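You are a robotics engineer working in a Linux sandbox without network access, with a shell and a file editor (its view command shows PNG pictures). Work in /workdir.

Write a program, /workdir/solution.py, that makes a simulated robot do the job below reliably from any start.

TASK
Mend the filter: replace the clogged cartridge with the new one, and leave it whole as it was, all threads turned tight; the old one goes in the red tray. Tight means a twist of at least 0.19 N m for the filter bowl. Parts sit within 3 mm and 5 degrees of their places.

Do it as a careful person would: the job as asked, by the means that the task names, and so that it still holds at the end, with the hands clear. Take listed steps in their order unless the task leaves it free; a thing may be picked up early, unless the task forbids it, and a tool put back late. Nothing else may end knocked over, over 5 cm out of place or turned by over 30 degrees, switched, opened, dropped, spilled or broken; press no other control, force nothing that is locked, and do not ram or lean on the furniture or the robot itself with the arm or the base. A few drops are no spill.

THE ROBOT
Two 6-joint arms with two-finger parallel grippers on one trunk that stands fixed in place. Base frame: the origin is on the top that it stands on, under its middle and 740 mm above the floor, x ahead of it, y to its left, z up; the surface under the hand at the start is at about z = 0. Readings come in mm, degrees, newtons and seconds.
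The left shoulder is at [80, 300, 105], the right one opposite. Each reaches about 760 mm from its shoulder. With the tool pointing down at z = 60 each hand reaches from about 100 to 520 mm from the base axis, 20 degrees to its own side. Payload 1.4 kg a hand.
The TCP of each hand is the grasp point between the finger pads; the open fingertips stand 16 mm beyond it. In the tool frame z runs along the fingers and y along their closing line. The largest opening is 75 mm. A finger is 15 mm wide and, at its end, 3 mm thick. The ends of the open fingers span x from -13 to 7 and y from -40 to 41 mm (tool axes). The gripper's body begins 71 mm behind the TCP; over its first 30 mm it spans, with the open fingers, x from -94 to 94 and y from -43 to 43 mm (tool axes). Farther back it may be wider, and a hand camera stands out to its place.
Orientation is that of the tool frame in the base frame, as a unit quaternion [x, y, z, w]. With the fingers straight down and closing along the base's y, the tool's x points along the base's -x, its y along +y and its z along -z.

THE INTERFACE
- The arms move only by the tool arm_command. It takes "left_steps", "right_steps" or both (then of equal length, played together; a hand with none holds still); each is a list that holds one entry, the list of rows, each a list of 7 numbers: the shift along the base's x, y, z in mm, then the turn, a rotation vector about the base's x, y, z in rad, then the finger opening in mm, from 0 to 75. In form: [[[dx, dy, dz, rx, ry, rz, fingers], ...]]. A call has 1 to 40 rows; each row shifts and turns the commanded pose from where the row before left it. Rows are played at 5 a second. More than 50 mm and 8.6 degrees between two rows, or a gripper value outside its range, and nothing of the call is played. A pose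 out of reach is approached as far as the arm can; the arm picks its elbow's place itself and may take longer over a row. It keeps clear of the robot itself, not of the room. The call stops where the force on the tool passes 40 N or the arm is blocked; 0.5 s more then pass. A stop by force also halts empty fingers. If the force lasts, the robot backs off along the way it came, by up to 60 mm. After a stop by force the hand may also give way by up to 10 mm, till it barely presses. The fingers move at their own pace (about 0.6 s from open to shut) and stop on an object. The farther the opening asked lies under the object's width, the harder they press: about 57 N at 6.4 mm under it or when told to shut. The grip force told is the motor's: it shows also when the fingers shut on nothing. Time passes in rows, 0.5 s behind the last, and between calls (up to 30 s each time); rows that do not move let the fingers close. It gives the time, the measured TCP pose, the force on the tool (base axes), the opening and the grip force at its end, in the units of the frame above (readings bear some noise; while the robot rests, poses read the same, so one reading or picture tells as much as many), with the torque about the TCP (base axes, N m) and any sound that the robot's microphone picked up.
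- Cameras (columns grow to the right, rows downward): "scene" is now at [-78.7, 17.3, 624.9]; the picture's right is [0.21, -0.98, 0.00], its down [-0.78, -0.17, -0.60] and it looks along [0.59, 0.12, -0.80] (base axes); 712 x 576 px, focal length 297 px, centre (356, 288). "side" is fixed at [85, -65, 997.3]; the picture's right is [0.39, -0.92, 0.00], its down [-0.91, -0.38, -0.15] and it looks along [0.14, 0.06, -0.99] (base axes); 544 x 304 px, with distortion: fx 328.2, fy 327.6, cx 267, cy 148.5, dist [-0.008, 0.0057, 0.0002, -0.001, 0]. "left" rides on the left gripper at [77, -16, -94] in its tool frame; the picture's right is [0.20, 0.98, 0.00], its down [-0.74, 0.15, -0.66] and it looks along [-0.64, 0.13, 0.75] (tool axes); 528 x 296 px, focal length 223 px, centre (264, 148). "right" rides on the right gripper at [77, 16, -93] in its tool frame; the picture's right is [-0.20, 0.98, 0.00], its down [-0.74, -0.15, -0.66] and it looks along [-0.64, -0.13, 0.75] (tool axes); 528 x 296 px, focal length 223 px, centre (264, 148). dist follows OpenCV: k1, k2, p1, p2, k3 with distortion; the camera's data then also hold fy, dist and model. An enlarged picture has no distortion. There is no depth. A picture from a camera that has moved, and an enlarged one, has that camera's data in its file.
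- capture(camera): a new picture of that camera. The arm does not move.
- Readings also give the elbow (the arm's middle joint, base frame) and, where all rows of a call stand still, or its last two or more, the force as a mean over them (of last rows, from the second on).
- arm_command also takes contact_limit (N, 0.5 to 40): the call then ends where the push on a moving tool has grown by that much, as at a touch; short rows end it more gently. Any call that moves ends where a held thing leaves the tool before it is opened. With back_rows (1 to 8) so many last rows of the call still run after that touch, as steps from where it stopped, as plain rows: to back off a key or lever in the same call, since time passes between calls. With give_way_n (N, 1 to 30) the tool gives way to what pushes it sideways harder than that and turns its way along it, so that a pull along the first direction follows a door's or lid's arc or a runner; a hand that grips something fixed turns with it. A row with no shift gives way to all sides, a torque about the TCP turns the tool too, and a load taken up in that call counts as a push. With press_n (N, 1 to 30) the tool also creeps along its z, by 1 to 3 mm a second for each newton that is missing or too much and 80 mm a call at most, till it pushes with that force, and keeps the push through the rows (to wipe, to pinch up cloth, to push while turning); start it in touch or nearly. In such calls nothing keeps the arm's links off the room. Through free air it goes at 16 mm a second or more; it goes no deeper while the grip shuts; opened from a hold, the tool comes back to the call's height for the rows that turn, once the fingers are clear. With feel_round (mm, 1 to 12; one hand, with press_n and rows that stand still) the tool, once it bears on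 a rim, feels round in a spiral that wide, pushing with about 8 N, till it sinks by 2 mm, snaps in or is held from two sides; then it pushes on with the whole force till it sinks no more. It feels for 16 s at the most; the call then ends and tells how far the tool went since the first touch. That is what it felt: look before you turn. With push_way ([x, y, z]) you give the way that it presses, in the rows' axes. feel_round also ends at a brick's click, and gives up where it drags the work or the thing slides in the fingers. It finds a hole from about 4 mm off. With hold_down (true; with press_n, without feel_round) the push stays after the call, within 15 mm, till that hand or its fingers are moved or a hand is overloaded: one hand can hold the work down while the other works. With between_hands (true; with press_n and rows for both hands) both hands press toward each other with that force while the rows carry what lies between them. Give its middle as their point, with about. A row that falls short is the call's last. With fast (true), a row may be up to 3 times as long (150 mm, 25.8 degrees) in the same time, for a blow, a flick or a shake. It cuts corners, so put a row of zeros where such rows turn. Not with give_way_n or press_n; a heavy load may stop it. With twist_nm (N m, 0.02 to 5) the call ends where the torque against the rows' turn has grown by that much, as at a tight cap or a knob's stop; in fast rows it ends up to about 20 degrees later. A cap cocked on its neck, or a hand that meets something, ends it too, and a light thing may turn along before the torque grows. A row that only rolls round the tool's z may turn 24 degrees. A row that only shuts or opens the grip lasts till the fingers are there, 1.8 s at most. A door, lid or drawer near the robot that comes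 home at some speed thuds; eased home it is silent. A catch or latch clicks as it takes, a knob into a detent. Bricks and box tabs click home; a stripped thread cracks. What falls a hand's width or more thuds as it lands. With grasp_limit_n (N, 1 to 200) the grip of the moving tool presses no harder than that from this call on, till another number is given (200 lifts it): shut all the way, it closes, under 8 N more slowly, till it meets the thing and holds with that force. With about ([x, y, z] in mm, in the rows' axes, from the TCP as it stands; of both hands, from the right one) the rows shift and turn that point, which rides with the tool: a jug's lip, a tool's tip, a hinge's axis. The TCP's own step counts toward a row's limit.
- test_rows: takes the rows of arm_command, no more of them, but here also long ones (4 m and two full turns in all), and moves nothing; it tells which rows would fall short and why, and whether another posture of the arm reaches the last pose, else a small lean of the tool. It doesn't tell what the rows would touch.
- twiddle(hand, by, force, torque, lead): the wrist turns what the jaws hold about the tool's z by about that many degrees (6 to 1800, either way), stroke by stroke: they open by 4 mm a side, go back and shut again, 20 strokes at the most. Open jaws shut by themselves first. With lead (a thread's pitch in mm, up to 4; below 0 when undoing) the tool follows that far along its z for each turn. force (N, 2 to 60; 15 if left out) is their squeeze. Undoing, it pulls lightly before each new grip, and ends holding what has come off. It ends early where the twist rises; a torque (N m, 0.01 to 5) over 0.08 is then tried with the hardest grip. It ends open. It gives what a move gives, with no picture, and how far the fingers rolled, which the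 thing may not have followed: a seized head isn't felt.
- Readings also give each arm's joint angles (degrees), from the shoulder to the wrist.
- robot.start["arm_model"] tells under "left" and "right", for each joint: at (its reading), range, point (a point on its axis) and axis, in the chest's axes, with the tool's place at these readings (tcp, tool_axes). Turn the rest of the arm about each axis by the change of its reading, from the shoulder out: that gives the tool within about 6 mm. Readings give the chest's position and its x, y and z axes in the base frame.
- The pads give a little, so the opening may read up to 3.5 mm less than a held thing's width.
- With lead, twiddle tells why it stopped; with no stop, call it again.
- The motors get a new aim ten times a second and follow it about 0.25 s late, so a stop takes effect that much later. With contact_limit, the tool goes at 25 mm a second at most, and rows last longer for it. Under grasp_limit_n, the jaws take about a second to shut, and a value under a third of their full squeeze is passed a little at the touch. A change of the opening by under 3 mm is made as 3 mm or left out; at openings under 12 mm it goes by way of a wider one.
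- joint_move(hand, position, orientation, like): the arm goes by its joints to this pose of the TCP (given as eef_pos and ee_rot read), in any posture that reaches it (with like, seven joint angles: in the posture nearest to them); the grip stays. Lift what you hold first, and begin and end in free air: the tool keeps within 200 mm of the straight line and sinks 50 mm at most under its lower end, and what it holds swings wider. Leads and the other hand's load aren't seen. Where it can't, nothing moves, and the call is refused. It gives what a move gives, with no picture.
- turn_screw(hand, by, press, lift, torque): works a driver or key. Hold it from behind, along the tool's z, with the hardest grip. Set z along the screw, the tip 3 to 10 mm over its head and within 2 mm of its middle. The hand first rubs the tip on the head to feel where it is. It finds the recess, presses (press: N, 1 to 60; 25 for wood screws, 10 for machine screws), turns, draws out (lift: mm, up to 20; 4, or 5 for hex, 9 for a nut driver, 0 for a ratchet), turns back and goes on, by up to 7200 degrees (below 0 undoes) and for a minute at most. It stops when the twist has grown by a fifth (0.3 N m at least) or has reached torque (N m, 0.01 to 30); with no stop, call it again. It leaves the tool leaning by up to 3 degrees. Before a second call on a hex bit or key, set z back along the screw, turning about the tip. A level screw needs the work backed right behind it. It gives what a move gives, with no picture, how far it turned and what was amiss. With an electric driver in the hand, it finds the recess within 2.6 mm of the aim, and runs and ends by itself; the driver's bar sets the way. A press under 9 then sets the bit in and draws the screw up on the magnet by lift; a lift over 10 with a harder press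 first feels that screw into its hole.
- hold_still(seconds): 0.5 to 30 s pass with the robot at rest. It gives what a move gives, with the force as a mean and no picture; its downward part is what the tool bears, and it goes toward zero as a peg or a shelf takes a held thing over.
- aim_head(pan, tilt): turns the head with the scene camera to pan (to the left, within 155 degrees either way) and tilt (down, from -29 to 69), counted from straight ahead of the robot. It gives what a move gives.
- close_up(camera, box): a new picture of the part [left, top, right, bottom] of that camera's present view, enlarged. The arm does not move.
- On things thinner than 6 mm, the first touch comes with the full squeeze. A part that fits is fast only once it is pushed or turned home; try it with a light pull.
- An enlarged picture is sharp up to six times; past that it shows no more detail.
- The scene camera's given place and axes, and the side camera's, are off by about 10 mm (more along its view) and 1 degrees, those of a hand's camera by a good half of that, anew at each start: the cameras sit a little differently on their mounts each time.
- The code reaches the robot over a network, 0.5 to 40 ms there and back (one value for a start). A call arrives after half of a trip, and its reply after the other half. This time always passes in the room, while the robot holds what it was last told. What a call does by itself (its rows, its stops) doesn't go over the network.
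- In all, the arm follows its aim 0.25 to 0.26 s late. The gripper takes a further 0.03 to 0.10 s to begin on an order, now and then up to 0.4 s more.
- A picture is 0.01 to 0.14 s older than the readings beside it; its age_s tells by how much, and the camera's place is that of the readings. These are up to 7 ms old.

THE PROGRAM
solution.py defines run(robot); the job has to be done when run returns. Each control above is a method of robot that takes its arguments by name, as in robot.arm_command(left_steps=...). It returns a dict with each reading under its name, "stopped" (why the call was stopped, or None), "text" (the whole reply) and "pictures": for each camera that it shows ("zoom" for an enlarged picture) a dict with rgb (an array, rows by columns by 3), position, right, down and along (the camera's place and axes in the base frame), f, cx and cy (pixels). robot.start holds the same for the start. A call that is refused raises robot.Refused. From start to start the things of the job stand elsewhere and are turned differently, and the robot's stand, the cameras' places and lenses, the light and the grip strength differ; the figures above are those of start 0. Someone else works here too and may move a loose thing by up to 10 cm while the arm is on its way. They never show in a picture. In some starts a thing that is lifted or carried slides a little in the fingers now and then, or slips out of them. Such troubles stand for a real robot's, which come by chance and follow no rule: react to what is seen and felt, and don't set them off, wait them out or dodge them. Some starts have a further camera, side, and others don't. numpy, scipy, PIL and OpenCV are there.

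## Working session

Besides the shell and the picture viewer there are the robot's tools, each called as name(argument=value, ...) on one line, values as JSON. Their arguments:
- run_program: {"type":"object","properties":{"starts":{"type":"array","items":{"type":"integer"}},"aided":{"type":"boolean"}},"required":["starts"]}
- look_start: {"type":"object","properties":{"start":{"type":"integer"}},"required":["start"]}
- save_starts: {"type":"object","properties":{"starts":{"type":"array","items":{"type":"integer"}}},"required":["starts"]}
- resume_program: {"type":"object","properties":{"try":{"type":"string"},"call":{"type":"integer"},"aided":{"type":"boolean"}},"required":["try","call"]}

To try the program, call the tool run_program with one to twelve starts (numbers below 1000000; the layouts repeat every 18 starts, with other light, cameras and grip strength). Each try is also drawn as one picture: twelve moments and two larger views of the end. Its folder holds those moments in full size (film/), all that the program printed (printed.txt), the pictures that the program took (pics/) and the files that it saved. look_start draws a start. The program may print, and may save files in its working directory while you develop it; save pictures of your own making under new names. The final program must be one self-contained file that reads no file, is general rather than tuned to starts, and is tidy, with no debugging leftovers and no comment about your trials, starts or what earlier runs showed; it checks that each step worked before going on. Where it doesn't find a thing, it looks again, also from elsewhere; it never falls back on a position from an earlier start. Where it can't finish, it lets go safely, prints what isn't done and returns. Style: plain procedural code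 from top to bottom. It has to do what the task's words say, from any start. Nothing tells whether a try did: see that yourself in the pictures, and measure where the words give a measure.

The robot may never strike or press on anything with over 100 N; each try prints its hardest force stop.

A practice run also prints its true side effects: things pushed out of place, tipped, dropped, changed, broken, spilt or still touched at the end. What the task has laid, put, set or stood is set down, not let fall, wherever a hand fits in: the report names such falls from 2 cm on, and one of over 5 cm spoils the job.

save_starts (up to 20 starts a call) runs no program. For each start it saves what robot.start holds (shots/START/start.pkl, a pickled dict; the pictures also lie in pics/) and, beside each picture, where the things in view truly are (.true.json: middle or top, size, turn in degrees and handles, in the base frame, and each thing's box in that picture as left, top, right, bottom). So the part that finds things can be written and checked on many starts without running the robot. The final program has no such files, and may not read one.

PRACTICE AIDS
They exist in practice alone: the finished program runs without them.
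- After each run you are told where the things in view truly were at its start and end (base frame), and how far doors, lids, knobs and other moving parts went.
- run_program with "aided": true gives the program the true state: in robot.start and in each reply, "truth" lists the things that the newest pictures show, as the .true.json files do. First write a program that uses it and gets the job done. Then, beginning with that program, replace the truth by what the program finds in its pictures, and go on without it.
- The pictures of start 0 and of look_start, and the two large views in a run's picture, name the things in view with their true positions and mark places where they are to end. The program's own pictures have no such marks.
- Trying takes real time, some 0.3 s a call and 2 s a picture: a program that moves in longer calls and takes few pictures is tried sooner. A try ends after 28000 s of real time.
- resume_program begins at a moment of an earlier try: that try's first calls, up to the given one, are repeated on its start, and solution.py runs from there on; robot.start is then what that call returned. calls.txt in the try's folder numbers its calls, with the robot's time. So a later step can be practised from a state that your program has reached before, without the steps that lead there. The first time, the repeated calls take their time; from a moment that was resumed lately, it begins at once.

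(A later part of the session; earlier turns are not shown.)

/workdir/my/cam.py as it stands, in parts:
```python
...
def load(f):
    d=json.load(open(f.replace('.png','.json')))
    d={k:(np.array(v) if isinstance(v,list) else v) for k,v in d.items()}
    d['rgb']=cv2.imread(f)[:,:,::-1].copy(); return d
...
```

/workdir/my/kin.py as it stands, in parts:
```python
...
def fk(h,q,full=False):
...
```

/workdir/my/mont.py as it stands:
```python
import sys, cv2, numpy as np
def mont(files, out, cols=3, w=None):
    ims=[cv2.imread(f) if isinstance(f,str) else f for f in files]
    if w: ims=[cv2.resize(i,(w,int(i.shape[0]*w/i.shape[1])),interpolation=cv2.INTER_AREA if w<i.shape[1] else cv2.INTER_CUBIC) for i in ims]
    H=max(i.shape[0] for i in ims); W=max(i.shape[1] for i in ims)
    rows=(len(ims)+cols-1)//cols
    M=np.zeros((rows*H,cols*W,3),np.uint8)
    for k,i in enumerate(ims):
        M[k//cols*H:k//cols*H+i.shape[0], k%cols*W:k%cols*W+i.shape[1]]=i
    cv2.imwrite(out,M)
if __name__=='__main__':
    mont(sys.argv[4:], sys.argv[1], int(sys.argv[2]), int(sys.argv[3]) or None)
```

View /workdir/my/m.png

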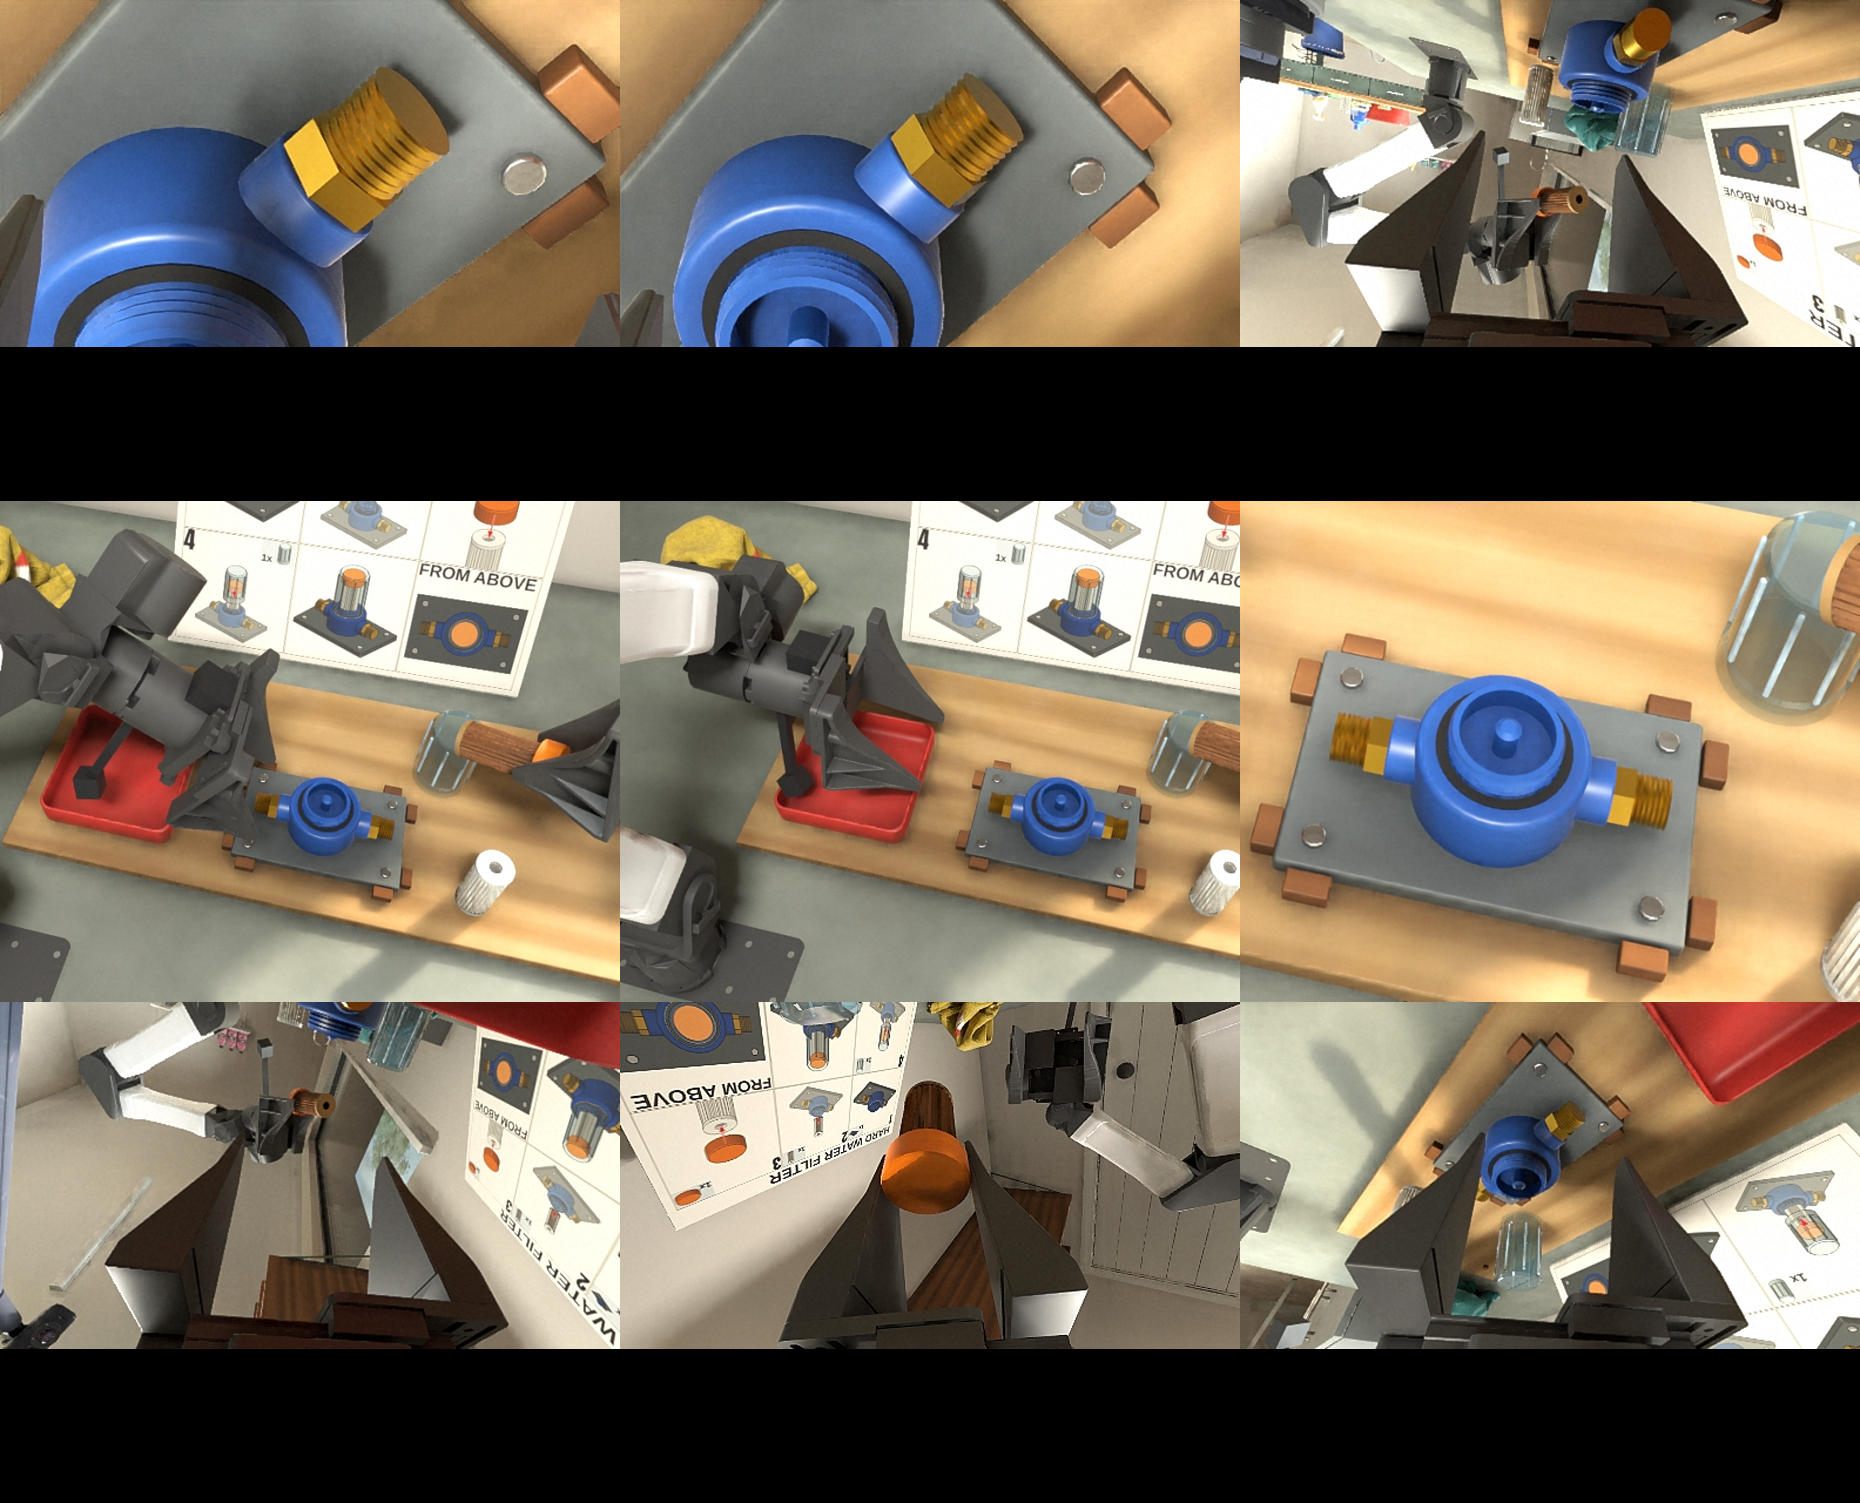

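```bash
cd /workdir; python3 - <<'E'
import sys,pickle,glob; sys.path.insert(0,'my')
from kin import *
np.set_printoptions(precision=2,suppress=True)
seen=set()
for f in sorted(glob.glob('runs/00[4-9]*/log.pkl')):
    for tag,r in pickle.load(open(f,'rb')):
        for l in r['text'].split('\n'):
            k=l[:22]
            if not l.startswith(('left_','right_','t:','chest','head')) and k not in seen: seen.add(k); print(f[5:8],tag,l)
        for k in r:
            if k not in seen: seen.add(k); print('   key',k,end=';')
E=[]
for f in sorted(glob.glob('runs/00[4-9]*/log.pkl')):
    for tag,r in pickle.load(open(f,'rb')):
        for h in ('left','right'):
            p,R=fk(h,r[h+'_joint angles']); E.append([*(p-r[h+'_eef_pos']),*np.degrees(Ro.from_matrix(R@Ro.from_quat(r[h+'_ee_rot']).as_matrix().T).as_rotvec())])
print(np.abs(E).max(0))
E
```

```text
   key stopped;   key text;   key t;   key left_eef_pos;   key left_ee_rot;   key left_contact_force;   key left_wrist_torque;   key left_grip_width;   key left_gripper_force;   key left_joint angles;   key left_elbow;   key right_eef_pos;   key right_ee_rot;   key right_contact_force;   key right_wrist_torque;   key right_grip_width;   key right_gripper_force;   key right_joint angles;   key right_elbow;   key chest position;   key chest axes;   key head pan, tilt;   key truth;   key arm_model;004 up right joints allow a turn about the tool's z of: [120.0, -130.0]
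   key right joints allow a turn about the tool's z of;   key left_mean force;   key right_mean force;005 tw fingers rolled: -153.0
005 tw strokes: 5
   key fingers rolled;   key strokes;005 tw fingers rolled: -161.0
005 tw strokes: 3
007 turn stopped in row 7 (right hand): the held thing left the tool; the commanded pose is now the measured one
   key stopped in row 7 (right hand);008 pull right hand out of reach, approached as far as the arm can: row 1 (row 1: joint 4 at its end (1 is at the shoulder); short by 5.0 mm and 0.0 degrees)
   key right hand out of reach, approached as far as the arm can;009 up left joints allow a turn about the tool's z of: [130.0, -120.0]
   key left joints allow a turn about the tool's z of;009 back left hand out of reach, approached as far as the arm can: row 5 (row 5: the arm can't take that pose from this posture; short by 14.0 mm and 4.0 degrees)
   key left hand out of reach, approached as far as the arm can;[0.6  0.56 0.66 0.18 0.18 0.15]
```

```bash
cd /workdir; cat > my/a_core.py <<'E'
import cv2
import numpy as np
from scipy.spatial.transform import Rotation

HANDS = ("left", "right")
UP = np.array([0.0, 0.0, 1.0])
JOINTS = [0, 1, 3, 4, 5, 6]

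S = {}


class Trouble(Exception):
    """A step did not work."""


def turn(axis, degrees):
    x, y, z = axis
    k = np.array([[0, -z, y], [z, 0, -x], [-y, x, 0.0]]) / np.sqrt(x * x + y * y + z * z)
    a = np.radians(degrees)
    return np.eye(3) + np.sin(a) * k + (1 - np.cos(a)) * k @ k


def small_turn(degrees):
    size = np.linalg.norm(degrees)
    return turn(degrees, size) if size > 1e-9 else np.eye(3)


def turn_between(new, old):
    return Rotation.from_matrix(new[:3, :3] @ old[:3, :3].T).as_rotvec()


def frame(place=(0, 0, 0), axes=np.eye(3)):
    pose = np.eye(4)
    pose[:3, :3], pose[:3, 3] = axes, place
    return pose


def inverse(pose):
    return frame(-pose[:3, :3].T @ pose[:3, 3], pose[:3, :3].T)


def carry(pose, points):
    return np.asarray(points, float) @ pose[:3, :3].T + pose[:3, 3]


def tool_axes(heading, lean=0.0):
    return turn(UP, heading) @ turn((0, 1, 0), -lean) @ np.diag([-1.0, 1.0, -1.0])


def camera_pose(picture):
    axes = np.column_stack([picture[k] for k in ("right", "down", "along")])
    return frame(picture["position"], Rotation.from_matrix(axes).as_matrix())


def read_pose(hand, reply=None):
    reply = reply or S["reply"]
    return frame(reply[hand + "_eef_pos"], Rotation.from_quat(reply[hand + "_ee_rot"]).as_matrix())


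def learn_arms(start):
    chest = frame(start["chest position"], np.array(start["chest axes"]).T)
    for hand in HANDS:
        model = start["arm_model"][hand]
        axes = np.array(model["axis"])[JOINTS] @ chest[:3, :3].T
        tool = frame(model["tcp"], Rotation.from_matrix(np.array(model["tool_axes"]).T).as_matrix())
        S[hand] = dict(
            at=np.array(model["at"])[JOINTS], range=np.array(model["range"])[JOINTS],
            points=carry(chest, np.array(model["point"])[JOINTS]),
            axes=axes / np.linalg.norm(axes, axis=1, keepdims=True), tool=chest @ tool,
            mount=inverse(read_pose(hand, start)) @ camera_pose(start["pictures"][hand]),
            aim=read_pose(hand, start), opening=75.0, holds=None)


def forward(hand, joints):
    arm = S[hand]
    pose, points, axes = np.eye(4), [], []
    for point, axis, angle in zip(arm["points"], arm["axes"], joints - arm["at"]):
        points.append(pose[:3, :3] @ point + pose[:3, 3])
        axes.append(pose[:3, :3] @ axis)
        rotation = turn(axis, angle)
        pose = pose @ frame(point - rotation @ point, rotation)
    return pose @ arm["tool"], np.array(points), np.array(axes)


def solve(hand, pose, joints=None):
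    if joints is None:
        joints = S[hand]["at"].copy()
        joints[0] += (bearing(hand, pose[:3, 3]) - bearing(hand, S[hand]["tool"][:3, 3])) * S[hand]["axes"][0, 2]
    for _ in range(40):
        now, points, axes = forward(hand, joints)
        miss = np.r_[pose[:3, 3] - now[:3, 3], 200 * turn_between(pose, now)]
        if np.abs(miss).max() < 0.01:
            return joints
        slope = np.vstack([np.cross(axes, now[:3, 3] - points).T, 200 * axes.T])
        step = np.degrees(np.linalg.solve(slope.T @ slope + 4 * np.eye(6), slope.T @ miss))
        joints = joints + step / max(1, np.abs(step).max() / 20)
    return None


def margin(hand, joints):
    if joints is None:
        return -99.0
    limits = S[hand]["range"]
    return min((joints - limits[:, 0]).min(), (limits[:, 1] - joints).min())


def bearing(hand, place):
    way = np.asarray(place)[:2] - S[hand]["points"][0, :2]
    return np.degrees(np.arctan2(way[1], way[0]))


def read_joints(hand, reply=None):
    reply = reply or S["reply"]
    rough = np.array(reply[hand + "_joint angles"])[JOINTS]
    fine = solve(hand, read_pose(hand, reply), rough)
    return rough if fine is None else fine
E
cat my/a_core.py > solution.py; cat >> solution.py <<'E'
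import pickle
LOG=[]
def goq(robot,h,pose,w=75):
    q1=solve(h,pose); 
    if margin(h,q1)<1: return False
    q0=solve(h,S[h]['aim'],read_joints(h))
    n=int(max(np.abs(q1-q0).max()/4,2))
    rows=[];prev=S[h]['aim']
    for k in range(1,n+1):
        T=forward(h,q0+(q1-q0)*k/n)[0]; rows.append([*map(float,T[:3,3]-prev[:3,3]),*map(float,turn_between(T,prev)),w]); prev=T
    S['reply']=robot.arm_command(**{h+'_steps':[rows+[[0]*6+[w]]*2]}); S[h]['aim']=prev
    return True
def shot(robot,cam,tag,box=None):
    r=robot.close_up(camera=cam,box=box) if box else robot.capture(camera=cam)
    LOG.append((cam,tag,{k:v for k,v in S['reply'].items() if k not in('pictures','truth')},r['pictures']['zoom' if box else cam]))
def run(robot):
    S['reply']=robot.start; learn_arms(robot.start)
    C=np.array([t for t in robot.start['truth'] if t['name']=='filter head'][0]['centre'])*[1,1,0]
    for h in HANDS:
        sg=1 if h=='left' else -1
        home=frame([260,280*sg,200],tool_axes(0,20)); goq(robot,h,home)
        a=bearing(h,C)
        for k,(roll,back,z,lean) in enumerate([(0,90,185,10),(0,130,160,28),(45,70,185,12),(-45,70,185,12),(0,10,185,22),(0,75,120,5),(0,85,125,48),(0,130,160,28)]):
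            for l in range(lean,lean+21,4):
                if goq(robot,h,frame(C+turn(UP,a+roll)@[-back,0,z],tool_axes(a+roll,l))): shot(robot,h,f'v{k}'); break
        goq(robot,h,home)
        T=frame(C+[30,200*sg,130],tool_axes(sg*-70,0))
        if h=='left': T=frame(C+[105,130,110],tool_axes(-75,0))
        for l in range(0,40,4):
            T[:3,:3]=tool_axes(sg*-75,l)
            if margin(h,solve(h,T))>1: break
        for w in (75,50,25) if C[1]==0 else (75,):
            goq(robot,h,T,w); shot(robot,h,f'w{w}',[120,80,410,243])
        goq(robot,h,home)
    pickle.dump((robot.start,LOG),open('data.pkl','wb'))
E
```

```text
(no output)
```

run_program(starts=[1,7,10,2], aided=true)

```text
start 1: the program ran to its end; ended at 85 s after 50 calls; force stops 0; side effects: none; picture: runs/010_start1/film.png
truly, at the start (base frame, mm): new cartridge middle [303.0, -250.0, 47.0], turned -54.0 degrees; centring cap middle [300.0, 0.0, 126.0], turned -90.0 degrees; filter bowl middle [300.0, 0.0, 98.0], turned -90.0 degrees; clogged cartridge middle [300.0, 0.0, 91.0], turned -90.0 degrees; scrap tray top [310.0, 205.0, 16.0], turned -90.0 degrees; teal t-shirt middle [439.0, -408.0, 29.0], its own corners (two of the hem, then the upper outer ends) [[493.0, -392.0, 1.0], [481.0, -455.0, 1.0], [447.0, -508.0, 2.0], [394.0, -392.0, 1.0]], the middle of its top edge [444.0, -462.0, 27.0], 21% lying open; red tray middle [310.0, 205.0, 27.0], turned -90.0 degrees; yellow t-shirt middle [526.0, 456.0, 35.0], its own corners (two of the hem, then the upper outer ends) [[622.0, 470.0, 2.0], [535.0, 490.0, 2.0], [450.0, 523.0, 1.0], [565.0, 369.0, 1.0]], the middle of its top edge [440.0, 406.0, 9.0], 22% lying open; filter parts board middle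 [345.0, 0.0, 12.0], turned -90.0 degrees; filter head middle [300.0, 0.0, 42.0], turned -90.0 degrees; filter leaflet middle [620.0, 16.0, 133.0], turned -87.0 degrees
truly, at the end (base frame, mm): new cartridge middle [303.0, -250.0, 47.0], turned -54.0 degrees; centring cap middle [300.0, 0.0, 126.0], turned -90.0 degrees; filter bowl middle [300.0, 0.0, 98.0], turned -90.0 degrees; clogged cartridge middle [300.0, 0.0, 91.0], turned -90.0 degrees; scrap tray top [310.0, 205.0, 16.0], turned -90.0 degrees; red tray middle [310.0, 205.0, 27.0], turned -90.0 degrees; teal t-shirt middle [439.0, -408.0, 29.0], its own corners (two of the hem, then the upper outer ends) [[493.0, -392.0, 1.0], [481.0, -455.0, 1.0], [447.0, -508.0, 2.0], [394.0, -392.0, 1.0]], the middle of its top edge [444.0, -462.0, 27.0], 21% lying open; filter head middle [300.0, 0.0, 42.0], turned -90.0 degrees; filter parts board middle [345.0, 0.0, 12.0], turned -90.0 degrees; yellow t-shirt middle [526.0, 456.0, 35.0], its own corners (two of the hem, then the upper outer ends) [[622.0, 470.0, 2.0], [535.0, 490.0, 2.0], [450.0, 523.0, 1.0], [565.0, 369.0, 1.0]], the middle of its top edge [440.0, 406.0, 9.0], 22% lying open

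start 7: the program ran to its end; ended at 77 s after 42 calls; force stops 0; side effects: none; picture: runs/010_start7/film.png
truly, at the start (base frame, mm): new cartridge middle [246.0, -207.0, 47.0], turned 12.0 degrees; centring cap middle [250.0, 50.0, 126.0], turned -90.0 degrees; filter bowl middle [250.0, 50.0, 98.0], turned -90.0 degrees; clogged cartridge middle [250.0, 50.0, 91.0], turned -90.0 degrees; scrap tray top [260.0, 255.0, 16.0], turned -90.0 degrees; teal t-shirt middle [389.0, -358.0, 29.0], its own corners (two of the hem, then the upper outer ends) [[443.0, -342.0, 1.0], [431.0, -405.0, 1.0], [397.0, -458.0, 2.0], [344.0, -342.0, 1.0]], the middle of its top edge [394.0, -412.0, 27.0], 21% lying open; red tray middle [260.0, 255.0, 27.0], turned -90.0 degrees; yellow t-shirt middle [476.0, 506.0, 35.0], its own corners (two of the hem, then the upper outer ends) [[572.0, 520.0, 2.0], [485.0, 540.0, 2.0], [400.0, 573.0, 1.0], [515.0, 419.0, 1.0]], the middle of its top edge [390.0, 456.0, 9.0], 22% lying open; filter parts board middle [295.0, 50.0, 12.0], turned -90.0 degrees; filter head middle [250.0, 50.0, 42.0], turned -90.0 degrees; filter leaflet middle [567.0, 43.0, 133.0], turned -89.0 degrees
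truly, at the end (base frame, mm): new cartridge middle [246.0, -207.0, 47.0], turned 12.0 degrees; centring cap middle [250.0, 50.0, 126.0], turned -90.0 degrees; filter bowl middle [250.0, 50.0, 98.0], turned -90.0 degrees; clogged cartridge middle [250.0, 50.0, 91.0], turned -90.0 degrees; scrap tray top [260.0, 255.0, 16.0], turned -90.0 degrees; red tray middle [260.0, 255.0, 27.0], turned -90.0 degrees; teal t-shirt middle [389.0, -358.0, 29.0], its own corners (two of the hem, then the upper outer ends) [[443.0, -342.0, 1.0], [431.0, -405.0, 1.0], [397.0, -458.0, 2.0], [344.0, -342.0, 1.0]], the middle of its top edge [394.0, -412.0, 27.0], 21% lying open; filter head middle [250.0, 50.0, 42.0], turned -90.0 degrees; filter parts board middle [295.0, 50.0, 12.0], turned -90.0 degrees; yellow t-shirt middle [476.0, 506.0, 35.0], its own corners (two of the hem, then the upper outer ends) [[572.0, 520.0, 2.0], [485.0, 540.0, 2.0], [400.0, 573.0, 1.0], [515.0, 419.0, 1.0]], the middle of its top edge [390.0, 456.0, 9.0], 22% lying open; filter leaflet middle [567.0, 43.0, 133.0], turned -89.0 degrees

start 10: the program ran to its end; ended at 83 s after 42 calls; force stops 0; side effects: none; picture: runs/010_start10/film.png
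truly, at the start (base frame, mm): new cartridge middle [295.0, -272.0, 47.0], turned 99.0 degrees; centring cap middle [250.0, -100.0, 126.0], turned -90.0 degrees; filter bowl middle [250.0, -100.0, 98.0], turned -90.0 degrees; clogged cartridge middle [250.0, -100.0, 91.0], turned -90.0 degrees; scrap tray top [260.0, 105.0, 16.0], turned -90.0 degrees; yellow t-shirt middle [476.0, 356.0, 35.0], its own corners (two of the hem, then the upper outer ends) [[572.0, 370.0, 2.0], [485.0, 390.0, 2.0], [400.0, 423.0, 1.0], [515.0, 269.0, 1.0]], the middle of its top edge [390.0, 306.0, 9.0], 22% lying open; teal t-shirt middle [389.0, -508.0, 29.0], its own corners (two of the hem, then the upper outer ends) [[443.0, -492.0, 1.0], [431.0, -555.0, 1.0], [397.0, -608.0, 2.0], [344.0, -492.0, 1.0]], the middle of its top edge [394.0, -562.0, 27.0], 21% lying open; filter parts board middle [295.0, -100.0, 12.0], turned -90.0 degrees; red tray middle [260.0, 105.0, 27.0], turned -90.0 degrees; filter leaflet middle [565.0, -94.0, 133.0], turned -92.0 degrees; filter head middle [250.0, -100.0, 42.0], turned -90.0 degrees
truly, at the end (base frame, mm): new cartridge middle [295.0, -272.0, 47.0], turned 99.0 degrees; centring cap middle [250.0, -100.0, 126.0], turned -90.0 degrees; filter bowl middle [250.0, -100.0, 98.0], turned -90.0 degrees; clogged cartridge middle [250.0, -100.0, 91.0], turned -90.0 degrees; scrap tray top [260.0, 105.0, 16.0], turned -90.0 degrees; filter head middle [250.0, -100.0, 42.0], turned -90.0 degrees; red tray middle [260.0, 105.0, 27.0], turned -90.0 degrees; filter parts board middle [295.0, -100.0, 12.0], turned -90.0 degrees; yellow t-shirt middle [476.0, 356.0, 35.0], its own corners (two of the hem, then the upper outer ends) [[572.0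, 370.0, 2.0], [485.0, 390.0, 2.0], [400.0, 423.0, 1.0], [515.0, 269.0, 1.0]], the middle of its top edge [390.0, 306.0, 9.0], 22% lying open; teal t-shirt middle [389.0, -508.0, 29.0], its own corners (two of the hem, then the upper outer ends) [[443.0, -492.0, 1.0], [431.0, -555.0, 1.0], [397.0, -608.0, 2.0], [344.0, -492.0, 1.0]], the middle of its top edge [394.0, -562.0, 27.0], 21% lying open; filter leaflet middle [565.0, -94.0, 133.0], turned -92.0 degrees

start 2: the program ran to its end; ended at 78 s after 42 calls; force stops 0; side effects: none; picture: runs/010_start2/film.png
truly, at the start (base frame, mm): new cartridge middle [328.0, -241.0, 47.0], turned -56.0 degrees; centring cap middle [300.0, -50.0, 126.0], turned -90.0 degrees; filter bowl middle [300.0, -50.0, 98.0], turned -90.0 degrees; clogged cartridge middle [300.0, -50.0, 91.0], turned -90.0 degrees; scrap tray top [310.0, 155.0, 16.0], turned -90.0 degrees; yellow t-shirt middle [526.0, 406.0, 35.0], its own corners (two of the hem, then the upper outer ends) [[622.0, 420.0, 2.0], [535.0, 440.0, 2.0], [450.0, 473.0, 1.0], [565.0, 319.0, 1.0]], the middle of its top edge [440.0, 356.0, 9.0], 22% lying open; red tray middle [310.0, 155.0, 27.0], turned -90.0 degrees; teal t-shirt middle [439.0, -458.0, 29.0], its own corners (two of the hem, then the upper outer ends) [[493.0, -442.0, 1.0], [481.0, -505.0, 1.0], [447.0, -558.0, 2.0], [394.0, -442.0, 1.0]], the middle of its top edge [444.0, -512.0, 27.0], 21% lying open; filter parts board middle [345.0, -50.0, 12.0], turned -90.0 degrees; filter head middle [300.0, -50.0, 42.0], turned -90.0 degrees; filter leaflet middle [608.0, -49.0, 133.0], turned -85.0 degrees
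truly, at the end (base frame, mm): new cartridge middle [328.0, -241.0, 47.0], turned -56.0 degrees; centring cap middle [300.0, -50.0, 126.0], turned -90.0 degrees; filter bowl middle [300.0, -50.0, 98.0], turned -90.0 degrees; clogged cartridge middle [300.0, -50.0, 91.0], turned -90.0 degrees; scrap tray top [310.0, 155.0, 16.0], turned -90.0 degrees; red tray middle [310.0, 155.0, 27.0], turned -90.0 degrees; filter head middle [300.0, -50.0, 42.0], turned -90.0 degrees; teal t-shirt middle [439.0, -458.0, 29.0], its own corners (two of the hem, then the upper outer ends) [[493.0, -442.0, 1.0], [481.0, -505.0, 1.0], [447.0, -558.0, 2.0], [394.0, -442.0, 1.0]], the middle of its top edge [444.0, -512.0, 27.0], 21% lying open; filter parts board middle [345.0, -50.0, 12.0], turned -90.0 degrees; yellow t-shirt middle [526.0, 406.0, 35.0], its own corners (two of the hem, then the upper outer ends) [[622.0, 420.0, 2.0], [535.0, 440.0, 2.0], [450.0, 473.0, 1.0], [565.0, 319.0, 1.0]], the middle of its top edge [440.0, 356.0, 9.0], 22% lying open; filter leaflet middle [608.0, -49.0, 133.0], turned -85.0 degrees
```

```bash
cd /workdir; cat > my/b_fit.py <<'E'


def ring(radius, z, count=48):
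    angles = np.linspace(0, 2 * np.pi, count, endpoint=False)
    return np.column_stack([radius * np.cos(angles), radius * np.sin(angles), np.full(count, float(z))])


def lathe(*profile):
    return np.vstack([ring(radius, z) for radius, z in profile])


def box(xs, ys, zs):
    return np.array([(x, y, z) for x in xs for y in ys for z in zs], float)


def solid(name, points, cue=None, layer=0):
    return dict(name=name, points=np.asarray(points, float), cue=cue, layer=layer)


def project(picture, points):
    return points[:, :2] / np.maximum(points[:, 2:], 1) * picture["f"] + (picture["cx"] - 0.5, picture["cy"] - 0.5)


def cue_image(picture, cue, blur):
    store = picture.setdefault("cues", {})
    if (cue, blur) not in store:
        red, green, blue = cv2.split(cv2.GaussianBlur(picture["rgb"].astype(np.float32), (0, 0), blur))
        total = red + green + blue + 30
        warmth = (red - blue) / total
        store[cue, blur] = {
            "warm": lambda: warmth,
            "cool": lambda: -warmth,
            "red": lambda: (red - green) / total,
            "dark": lambda: -0.15 * np.log(total) - 0.5 * np.abs(warmth),
            "white": lambda: 0.05 * np.log(total) - np.abs(warmth),
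        }[cue]()
    return store[cue, blur]


def sample(image, places):
    flat = places.astype(np.float32).reshape(places.shape[0], -1, 2)
    return cv2.remap(image, flat, None, cv2.INTER_LINEAR, borderMode=cv2.BORDER_REPLICATE).reshape(places.shape[:-1])


def corners(groups):
    return np.vstack([carry(pose, np.vstack([s["points"] for s in solids])) for pose, solids in groups])


def outline(picture, groups, gap):
    solids = [s for _, members in groups for s in members]
    points = corners(groups)
    pixels = project(picture, points)
    size = np.array(picture["rgb"].shape[1::-1])
    hulls, first = [], 0
    for s in solids:
        index = first + np.flatnonzero(points[first:first + len(s["points"]), 2] > 15)
        first += len(s["points"])
        if len(index) >= 3:
            index = index[cv2.convexHull(pixels[index].astype(np.float32), returnPoints=False)[:, 0]]
            side = pixels[np.roll(index, -1)] - pixels[index]
            length = np.linalg.norm(side, axis=1) + 1e-9
            hulls.append((s, index, length, side[:, ::-1] * (1, -1) / length[:, None]))
    found = []
    for s, index, length, normal in hulls:
        if s["cue"] is None:
            continue
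        ends = np.cumsum(length)
        along = np.arange(2.0, min(ends[-1], 1e5), 4.0)
        k = np.searchsorted(ends, along)
        a, b, part = index[k], np.roll(index, -1)[k], 1 - (ends[k] - along) / length[k]
        place = pixels[a] + part[:, None] * (pixels[b] - pixels[a])
        keep = np.flatnonzero(((place > 3) & (place < size - 4)).all(axis=1))
        for other, its_index, _, its_normal in hulls:
            if other is not s and other["layer"] >= s["layer"] and len(keep):
                outside = (place[keep] @ its_normal.T - (pixels[its_index] * its_normal).sum(axis=1)).max(axis=1)
                keep = keep[outside > (gap if other["layer"] > s["layer"] else -0.3)]
        part = part * points[a, 2] / (part * points[a, 2] + (1 - part) * points[b, 2])
        found += [(s["name"], s["cue"], a[i], b[i], part[i], place[i], normal[k[i]]) for i in keep]
    return dict(zip(("name", "cue", "a", "b", "part", "place", "normal"), map(np.array, zip(*found))))


def edge_offsets(picture, line, reach):
    steps = np.arange(-reach - 1.5, reach + 1.6, 0.5)
    place, normal = line["place"], line["normal"]
    grid = (place[:, None, None] + steps[None, :, None, None] * normal[:, None, None]
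            + np.array([-1.3, 0, 1.3])[None, None, :, None] * (normal[:, ::-1] * (1, -1))[:, None, None])
    profile = np.zeros((len(place), len(steps)))
    for cue in set(line["cue"]):
        mine = line["cue"] == cue
        profile[mine] = sample(cue_image(picture, cue, 0.7), grid[mine]).mean(axis=2)
    drop, steps = profile[:, :-4] - profile[:, 4:], steps[2:-2]
    peaks = (drop[:, 1:-1] >= drop[:, :-2]) & (drop[:, 1:-1] >= drop[:, 2:])
    merit = peaks * np.minimum(drop[:, 1:-1], 0.1 + 0.2 * drop[:, 1:-1]) * np.exp(-0.5 * (steps[1:-1] / reach) ** 2)
    best = merit.argmax(axis=1) + 1
    before, top, after = (drop[np.arange(len(place)), best + k] for k in (-1, 0, 1))
    fine = np.clip(0.25 * (after - before) / np.maximum(2 * top - before - after, 1e-6), -0.25, 0.25)
    return steps[best] + fine, np.clip((top - 0.01) / 0.03, 0, 1) * (merit.max(axis=1) > 0)


def best_shift(picture, line, reach):
    steps = np.arange(-reach, reach + 1, 2.0)
    shifts = np.stack(np.meshgrid(steps, steps), axis=-1).reshape(-1, 2)
    score = np.zeros(len(shifts))
    for cue in set(line["cue"]):
        mine = line["cue"] == cue
        image, normal = cue_image(picture, cue, 2.0), 4 * line["normal"][mine][:, None]
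        grid = line["place"][mine][:, None] + shifts
        score += np.clip(sample(image, grid - normal) - sample(image, grid + normal), -0.12, 0.12).sum(axis=0)
    return shifts[np.argmax(score * (1 - 0.1 * (shifts ** 2).sum(axis=1) / reach ** 2))]


def fit(picture, scene, prior, spread, hunt=0, reaches=(9, 6, 4, 3, 2, 2), begin=None):
    x, certainty = np.array(prior if begin is None else begin, float), np.linalg.inv(spread)
    match, after = {}, spread
    for reach in ([0] if hunt else []) + list(reaches):
        groups = scene(x)
        line = outline(picture, groups, 2 + 0.5 * (reach or 8))
        if not line:
            return x, spread, {}
        if reach:
            offset, trust = edge_offsets(picture, line, reach)
        else:
            offset, trust = line["normal"] @ best_shift(picture, line, hunt), np.full(len(line["a"]), 0.05)

        def across(points):
            a, b = points[line["a"]], points[line["b"]]
            return (project(picture, a + line["part"][:, None] * (b - a)) * line["normal"]).sum(axis=1)

        base = across(corners(groups))
        slope = np.column_stack([(across(corners(scene(x + 0.02 * unit))) - base) / 0.02 for unit in np.eye(len(x))])
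        step = np.zeros(len(x))
        for _ in range(5):
            weight = 0.4 * trust / (1 + ((offset - slope @ step) / (0.3 * (reach or 99))) ** 2)
            after = np.linalg.inv(slope.T @ (weight[:, None] * slope) + certainty)
            step = after @ (slope.T @ (weight * offset) + certainty @ (prior - x))
        x = x + step
        good = (trust > 0.3) & (np.abs(offset - slope @ step) < 1.2)
        match = {name: (int(good[line["name"] == name].sum()), int((line["name"] == name).sum()))
                 for name in map(str, set(line["name"]))}
    return x, after, match
E
cat > my/dev.py <<'E'
import sys,pickle,glob,json,time,os
sys.path.insert(0,'/workdir/my')
from mont import mont
def draw(pic,groups,scale=2,gap=2,crop=None):
    im=cv2.resize(np.ascontiguousarray(pic['rgb'][:,:,::-1]),None,fx=scale,fy=scale,interpolation=cv2.INTER_CUBIC)
    line=outline(pic,groups,gap)
    if line:
        off,tr=edge_offsets(pic,line,2)
        for p,o,t in zip(line['place'],off,tr):
            c=(0,255,0) if t>.3 and abs(o)<1.2 else (255,0,255)
            cv2.circle(im,tuple(int(v) for v in ((p+.5)*scale-.5)*8),8,c,-1,cv2.LINE_AA,3)
    return im
def loadpic(f):
    d=json.load(open(f.replace('.png','.json')))
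    d={k:(np.array(v) if isinstance(v,list) else v) for k,v in d.items()}
    d['rgb']=cv2.imread(f)[:,:,::-1].copy(); return d
np.set_printoptions(precision=2,suppress=True,linewidth=220)
E
cat > my/t1.py <<'E'
for f in ('a_core','b_fit','dev'): exec(open(f'/workdir/my/{f}.py').read())
ims=[]
st,L=pickle.load(open('runs/010_start1/data.pkl','rb'))
for cam,tag,r,p in L:
    if tag[0]=='w': ims.append(cv2.resize(np.ascontiguousarray(p['rgb'][:,:,::-1]),None,fx=1.2,fy=1.2)); print(cam,tag,r[cam+'_grip_width'],p['f'],p['cx'],p['cy'])
mont(ims,'my/m.png',3)
E
python3 my/t1.py
```

```text
left w75 75.0 404.9 262.2 123.5
left w50 49.9 404.9 262.2 123.5
left w25 25.1 404.9 262.2 123.5
right w75 75.0 404.9 262.2 123.5
right w50 49.9 404.9 262.2 123.5
right w25 25.1 404.9 262.2 123.5
```

View /workdir/my/m.png

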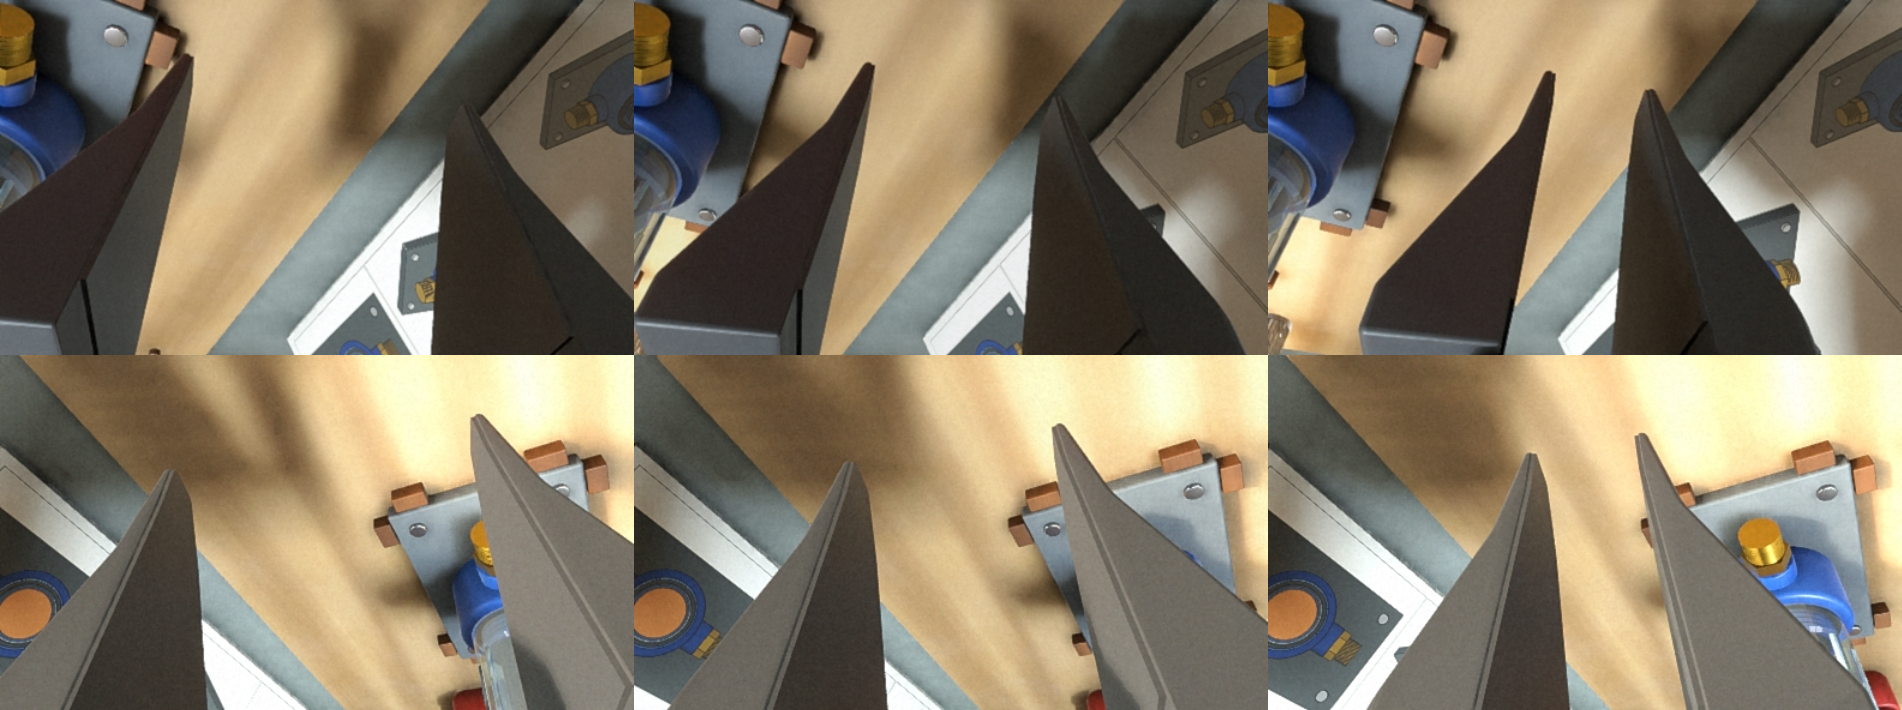

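```bash
cd /workdir; cat > my/t1.py <<'E'
for f in ('a_core','b_fit','dev'): exec(open(f'/workdir/my/{f}.py').read())
st,L=pickle.load(open('runs/010_start1/data.pkl','rb')); S['reply']=st; learn_arms(st)
def tri(h,sg,uvs,ws=(75,50,25)):
    M=S[h]['mount']; A=[];b=[]
    for (u,v),w in zip(uvs,ws):
        d=M[:3,:3]@[(u/1.2-262.2)/404.9,(v/1.2-123.5)/404.9,1]; d/=np.linalg.norm(d); P=np.eye(3)-np.outer(d,d)
        A.append(P); b.append(P@(M[:3,3]-[0,sg*w/2,0]))
    return np.linalg.lstsq(np.vstack(A),np.hstack(b),rcond=None)[0]*[1,sg,1]
print(S['right']['mount'])
print('R tip-',tri('right',-1,[(171,113),(217,106),(263,98)]),'kink',tri('right',-1,[(191,148),(234,141),(279,133)]))
print('R tip+',tri('right',1,[(477,59),(425,69),(373,78)]),'outer kink',tri('right',1,[(538,130),(475,140),(411,155)]))
print('L tip-',tri('left',-1,[(189,55),(236,63),(282,72)]),'outer kink',tri('left',-1,[(140,107),(196,120),(250,133)]),'corner',tri('left',-1,[(25,273),(109,286)],(50,25)),'inner',tri('left',-1,[(83,280),(166,290),(244,299)]))
print('L tip+',tri('left',1,[(466,100),(424,95),(381,89)]))
M=S['left']['mount']
for u,v,w,sg in [(136,354,75,-1),(192,100,75,-1),(432,354,75,1),(447,140,75,1),(570,338,75,1)]:
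    d=M[:3,:3]@[(u/1.2-262.2)/404.9,(v/1.2-123.5)/404.9,1]; print(M[:3,3]+d*(sg*w/2-M[1,3])/d[1])
E
python3 my/t1.py
```

```text
[[ -0.2   -0.74  -0.64  77.93]
 [  0.98  -0.15  -0.13  15.34]
 [ -0.    -0.66   0.76 -93.03]
 [  0.     0.     0.     1.  ]]
R tip- [10.34 -0.41  9.38] kink [-0.84 -1.77  7.97]
R tip+ [11.18  3.74  8.46] outer kink [ 10.28   8.76 -19.13]
L tip- [ 6.68 -2.94 20.26] outer kink [ 6.72  2.95 -6.18] corner [  7.36  20.84 -50.04] inner [  7.29  -0.17 -49.89]
L tip+ [ 7.64  5.71 19.64]
[-62.99 -37.5  -28.  ]
[-28.97 -37.5   48.08]
[-32.14  37.5  -35.38]
[ 1.69 37.5   8.42]
[ 16.48  37.5  -56.06]
```

```bash
cd /workdir; cat > my/t1.py <<'E'
for f in ('a_core','b_fit','dev'): exec(open(f'/workdir/my/{f}.py').read())
P0=np.array([8,1,2.5, 2,-12,  -7,8,5,-8,2,  -52,8,23,-50,-10,20.])
def fingers(w,p):
    out=[]
    for sg in (-1,1):
        tip=[(p[0],0,16),(p[1],0,16),(p[0],p[2],16),(p[1],p[2],16)]
        mid=[(p[6],0,p[5]),(p[6],p[7],p[5]),(p[4],0,p[3]),(p[8],p[9],p[5])]
        base=[(p[11],0,p[10]),(p[11],p[12],p[10]),(p[13],0,p[10]),(p[14],p[15],p[10])]
        root=[(9,0,-50),(9,24,-50),(-50,0,-50),(9,24,-75),(-70,24,-75),(-70,0,-75),(20,0,-75)]
        m=lambda a:(np.array(a,float)+[0,w/2,0])*[1,sg,1]
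        out+=[solid('tip',m(tip+mid),'dark',8),solid('finger',m(mid+base),'dark',8),solid('root',m(root),None,9)]
    return out
G=[]
for d in sorted(glob.glob('runs/010_*')):
    st,L=pickle.load(open(d+'/data.pkl','rb'))
    for h in HANDS: G.append((st,h,[(p,r[h+'_grip_width']) for c,t,r,p in L if c==h and t[0]=='w']+[(p,75) for c,t,r,p in L if c==h and t in('v0','v2','v5')]))
for d in sorted(glob.glob('shots/*')):
    st=pickle.load(open(d+'/start.pkl','rb'))
    for h in HANDS: G.append((st,h,[(st['pictures'][h],75)]))
n=len(P0); p=P0.copy(); ims=[]; off={}
for rnd in range(3):
    Pp=np.eye(n)*(4,2,2)[rnd]**2; X=[]
    for gi,(st,h,pics) in enumerate(G):
        S['reply']=st; learn_arms(st); M=S[h]['mount']
        x=np.r_[p,np.zeros(6)]; C=np.zeros((n+6,n+6)); C[:n,:n]=Pp; C[n:,n:]=np.diag([4,4,6,.5,.5,.5])**2
        for k,(pic,w) in enumerate(pics):
            sc=lambda x:[(inverse(M@frame(x[n:n+3],small_turn(x[n+3:]))),fingers(w,x[:n]))]
            b=None
            if k==0:
                o=fit(pic,lambda y:sc(np.r_[p,y]),np.zeros(6),C[n:,n:],hunt=int(14*pic['f']/223),reaches=(12,9,6,4,3))[0]; b=np.r_[p,o]
            x,C,m=fit(pic,sc,x,C,reaches=(4,3,2),begin=b)
            if rnd==2 and gi<3 and k<3: ims.append(draw(pic,sc(x),1.2))
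        q=sum(v[0] for v in m.values())/sum(v[1] for v in m.values())
        if q>.55: p=x[:n]; Pp=C[:n,:n]+np.eye(n)*.02**2
        X.append(np.r_[x[n:],q,h=='left'])
    X=np.array(X); print(p); ok=X[:,6]>.55
    for s in (0,1): print(X[ok&(X[:,7]==s)].mean(0),X[ok&(X[:,7]==s)].std(0),(ok&(X[:,7]==s)).sum())
print(X[:8])
mont(ims,'my/m.png',3)
E
time python3 my/t1.py
```

```text
[  6.33  -4.31   2.52   2.5  -16.37 -11.49   7.71   6.37  -8.2    1.64 -48.62   8.34  21.09 -51.08 -10.01  20.09]
[ 0.08 -1.32  2.14  0.02 -0.07  0.15  0.79  0.  ] [3.44 2.7  6.67 0.15 0.18 0.3  0.09 0.  ] 42
[ 0.38 -1.12 -0.19  0.03  0.1  -0.27  0.88  1.  ] [3.26 2.54 6.05 0.19 0.2  0.21 0.04 0.  ] 41
[  6.25  -4.51   2.45   2.06 -16.73 -11.85   7.47   6.64  -8.35   1.48 -48.07   7.62  21.55 -51.25 -10.01  20.14]
[ 0.22 -1.06  2.41  0.01 -0.09  0.09  0.78  0.  ] [3.43 2.69 6.73 0.16 0.18 0.3  0.08 0.  ] 42
[ 0.24 -0.85  0.1   0.02  0.12 -0.2   0.87  1.  ] [3.25 2.58 6.06 0.19 0.18 0.21 0.04 0.  ] 41
[  6.17  -4.65   2.45   1.69 -17.07 -11.8    7.33   6.68  -8.49   1.33 -47.81   7.4   21.61 -51.25  -9.95  20.14]
[ 0.25 -0.99  2.51  0.01 -0.09  0.07  0.78  0.  ] [3.44 2.68 6.73 0.16 0.17 0.3  0.08 0.  ] 42
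[ 0.21 -0.78  0.21  0.01  0.12 -0.19  0.87  1.  ] [3.25 2.59 6.06 0.2  0.18 0.21 0.04 0.  ] 41
[[-4.7   1.49 -1.39 -0.02  0.15 -0.37  0.86  1.  ]
 [-0.36 -1.64  9.15  0.02 -0.39  0.25  0.86  0.  ]
 [-1.4   0.83  3.8  -0.   -0.03 -0.3   0.81  1.  ]
 [-1.81 -3.42  6.39 -0.22 -0.17 -0.54  0.85  0.  ]
 [ 0.34  0.7   5.71 -0.51  0.63 -0.01  0.91  1.  ]
 [-0.49  0.82  0.52 -0.15 -0.31 -0.58  0.83  0.  ]
 [ 6.78 -4.26 -5.36  0.13  0.34 -0.35  0.96  1.  ]
 [ 2.28 -1.56 10.67  0.2  -0.17  0.3   0.79  0.  ]]
real	0m8.653s
user	0m8.426s
sys	0m0.420s
```

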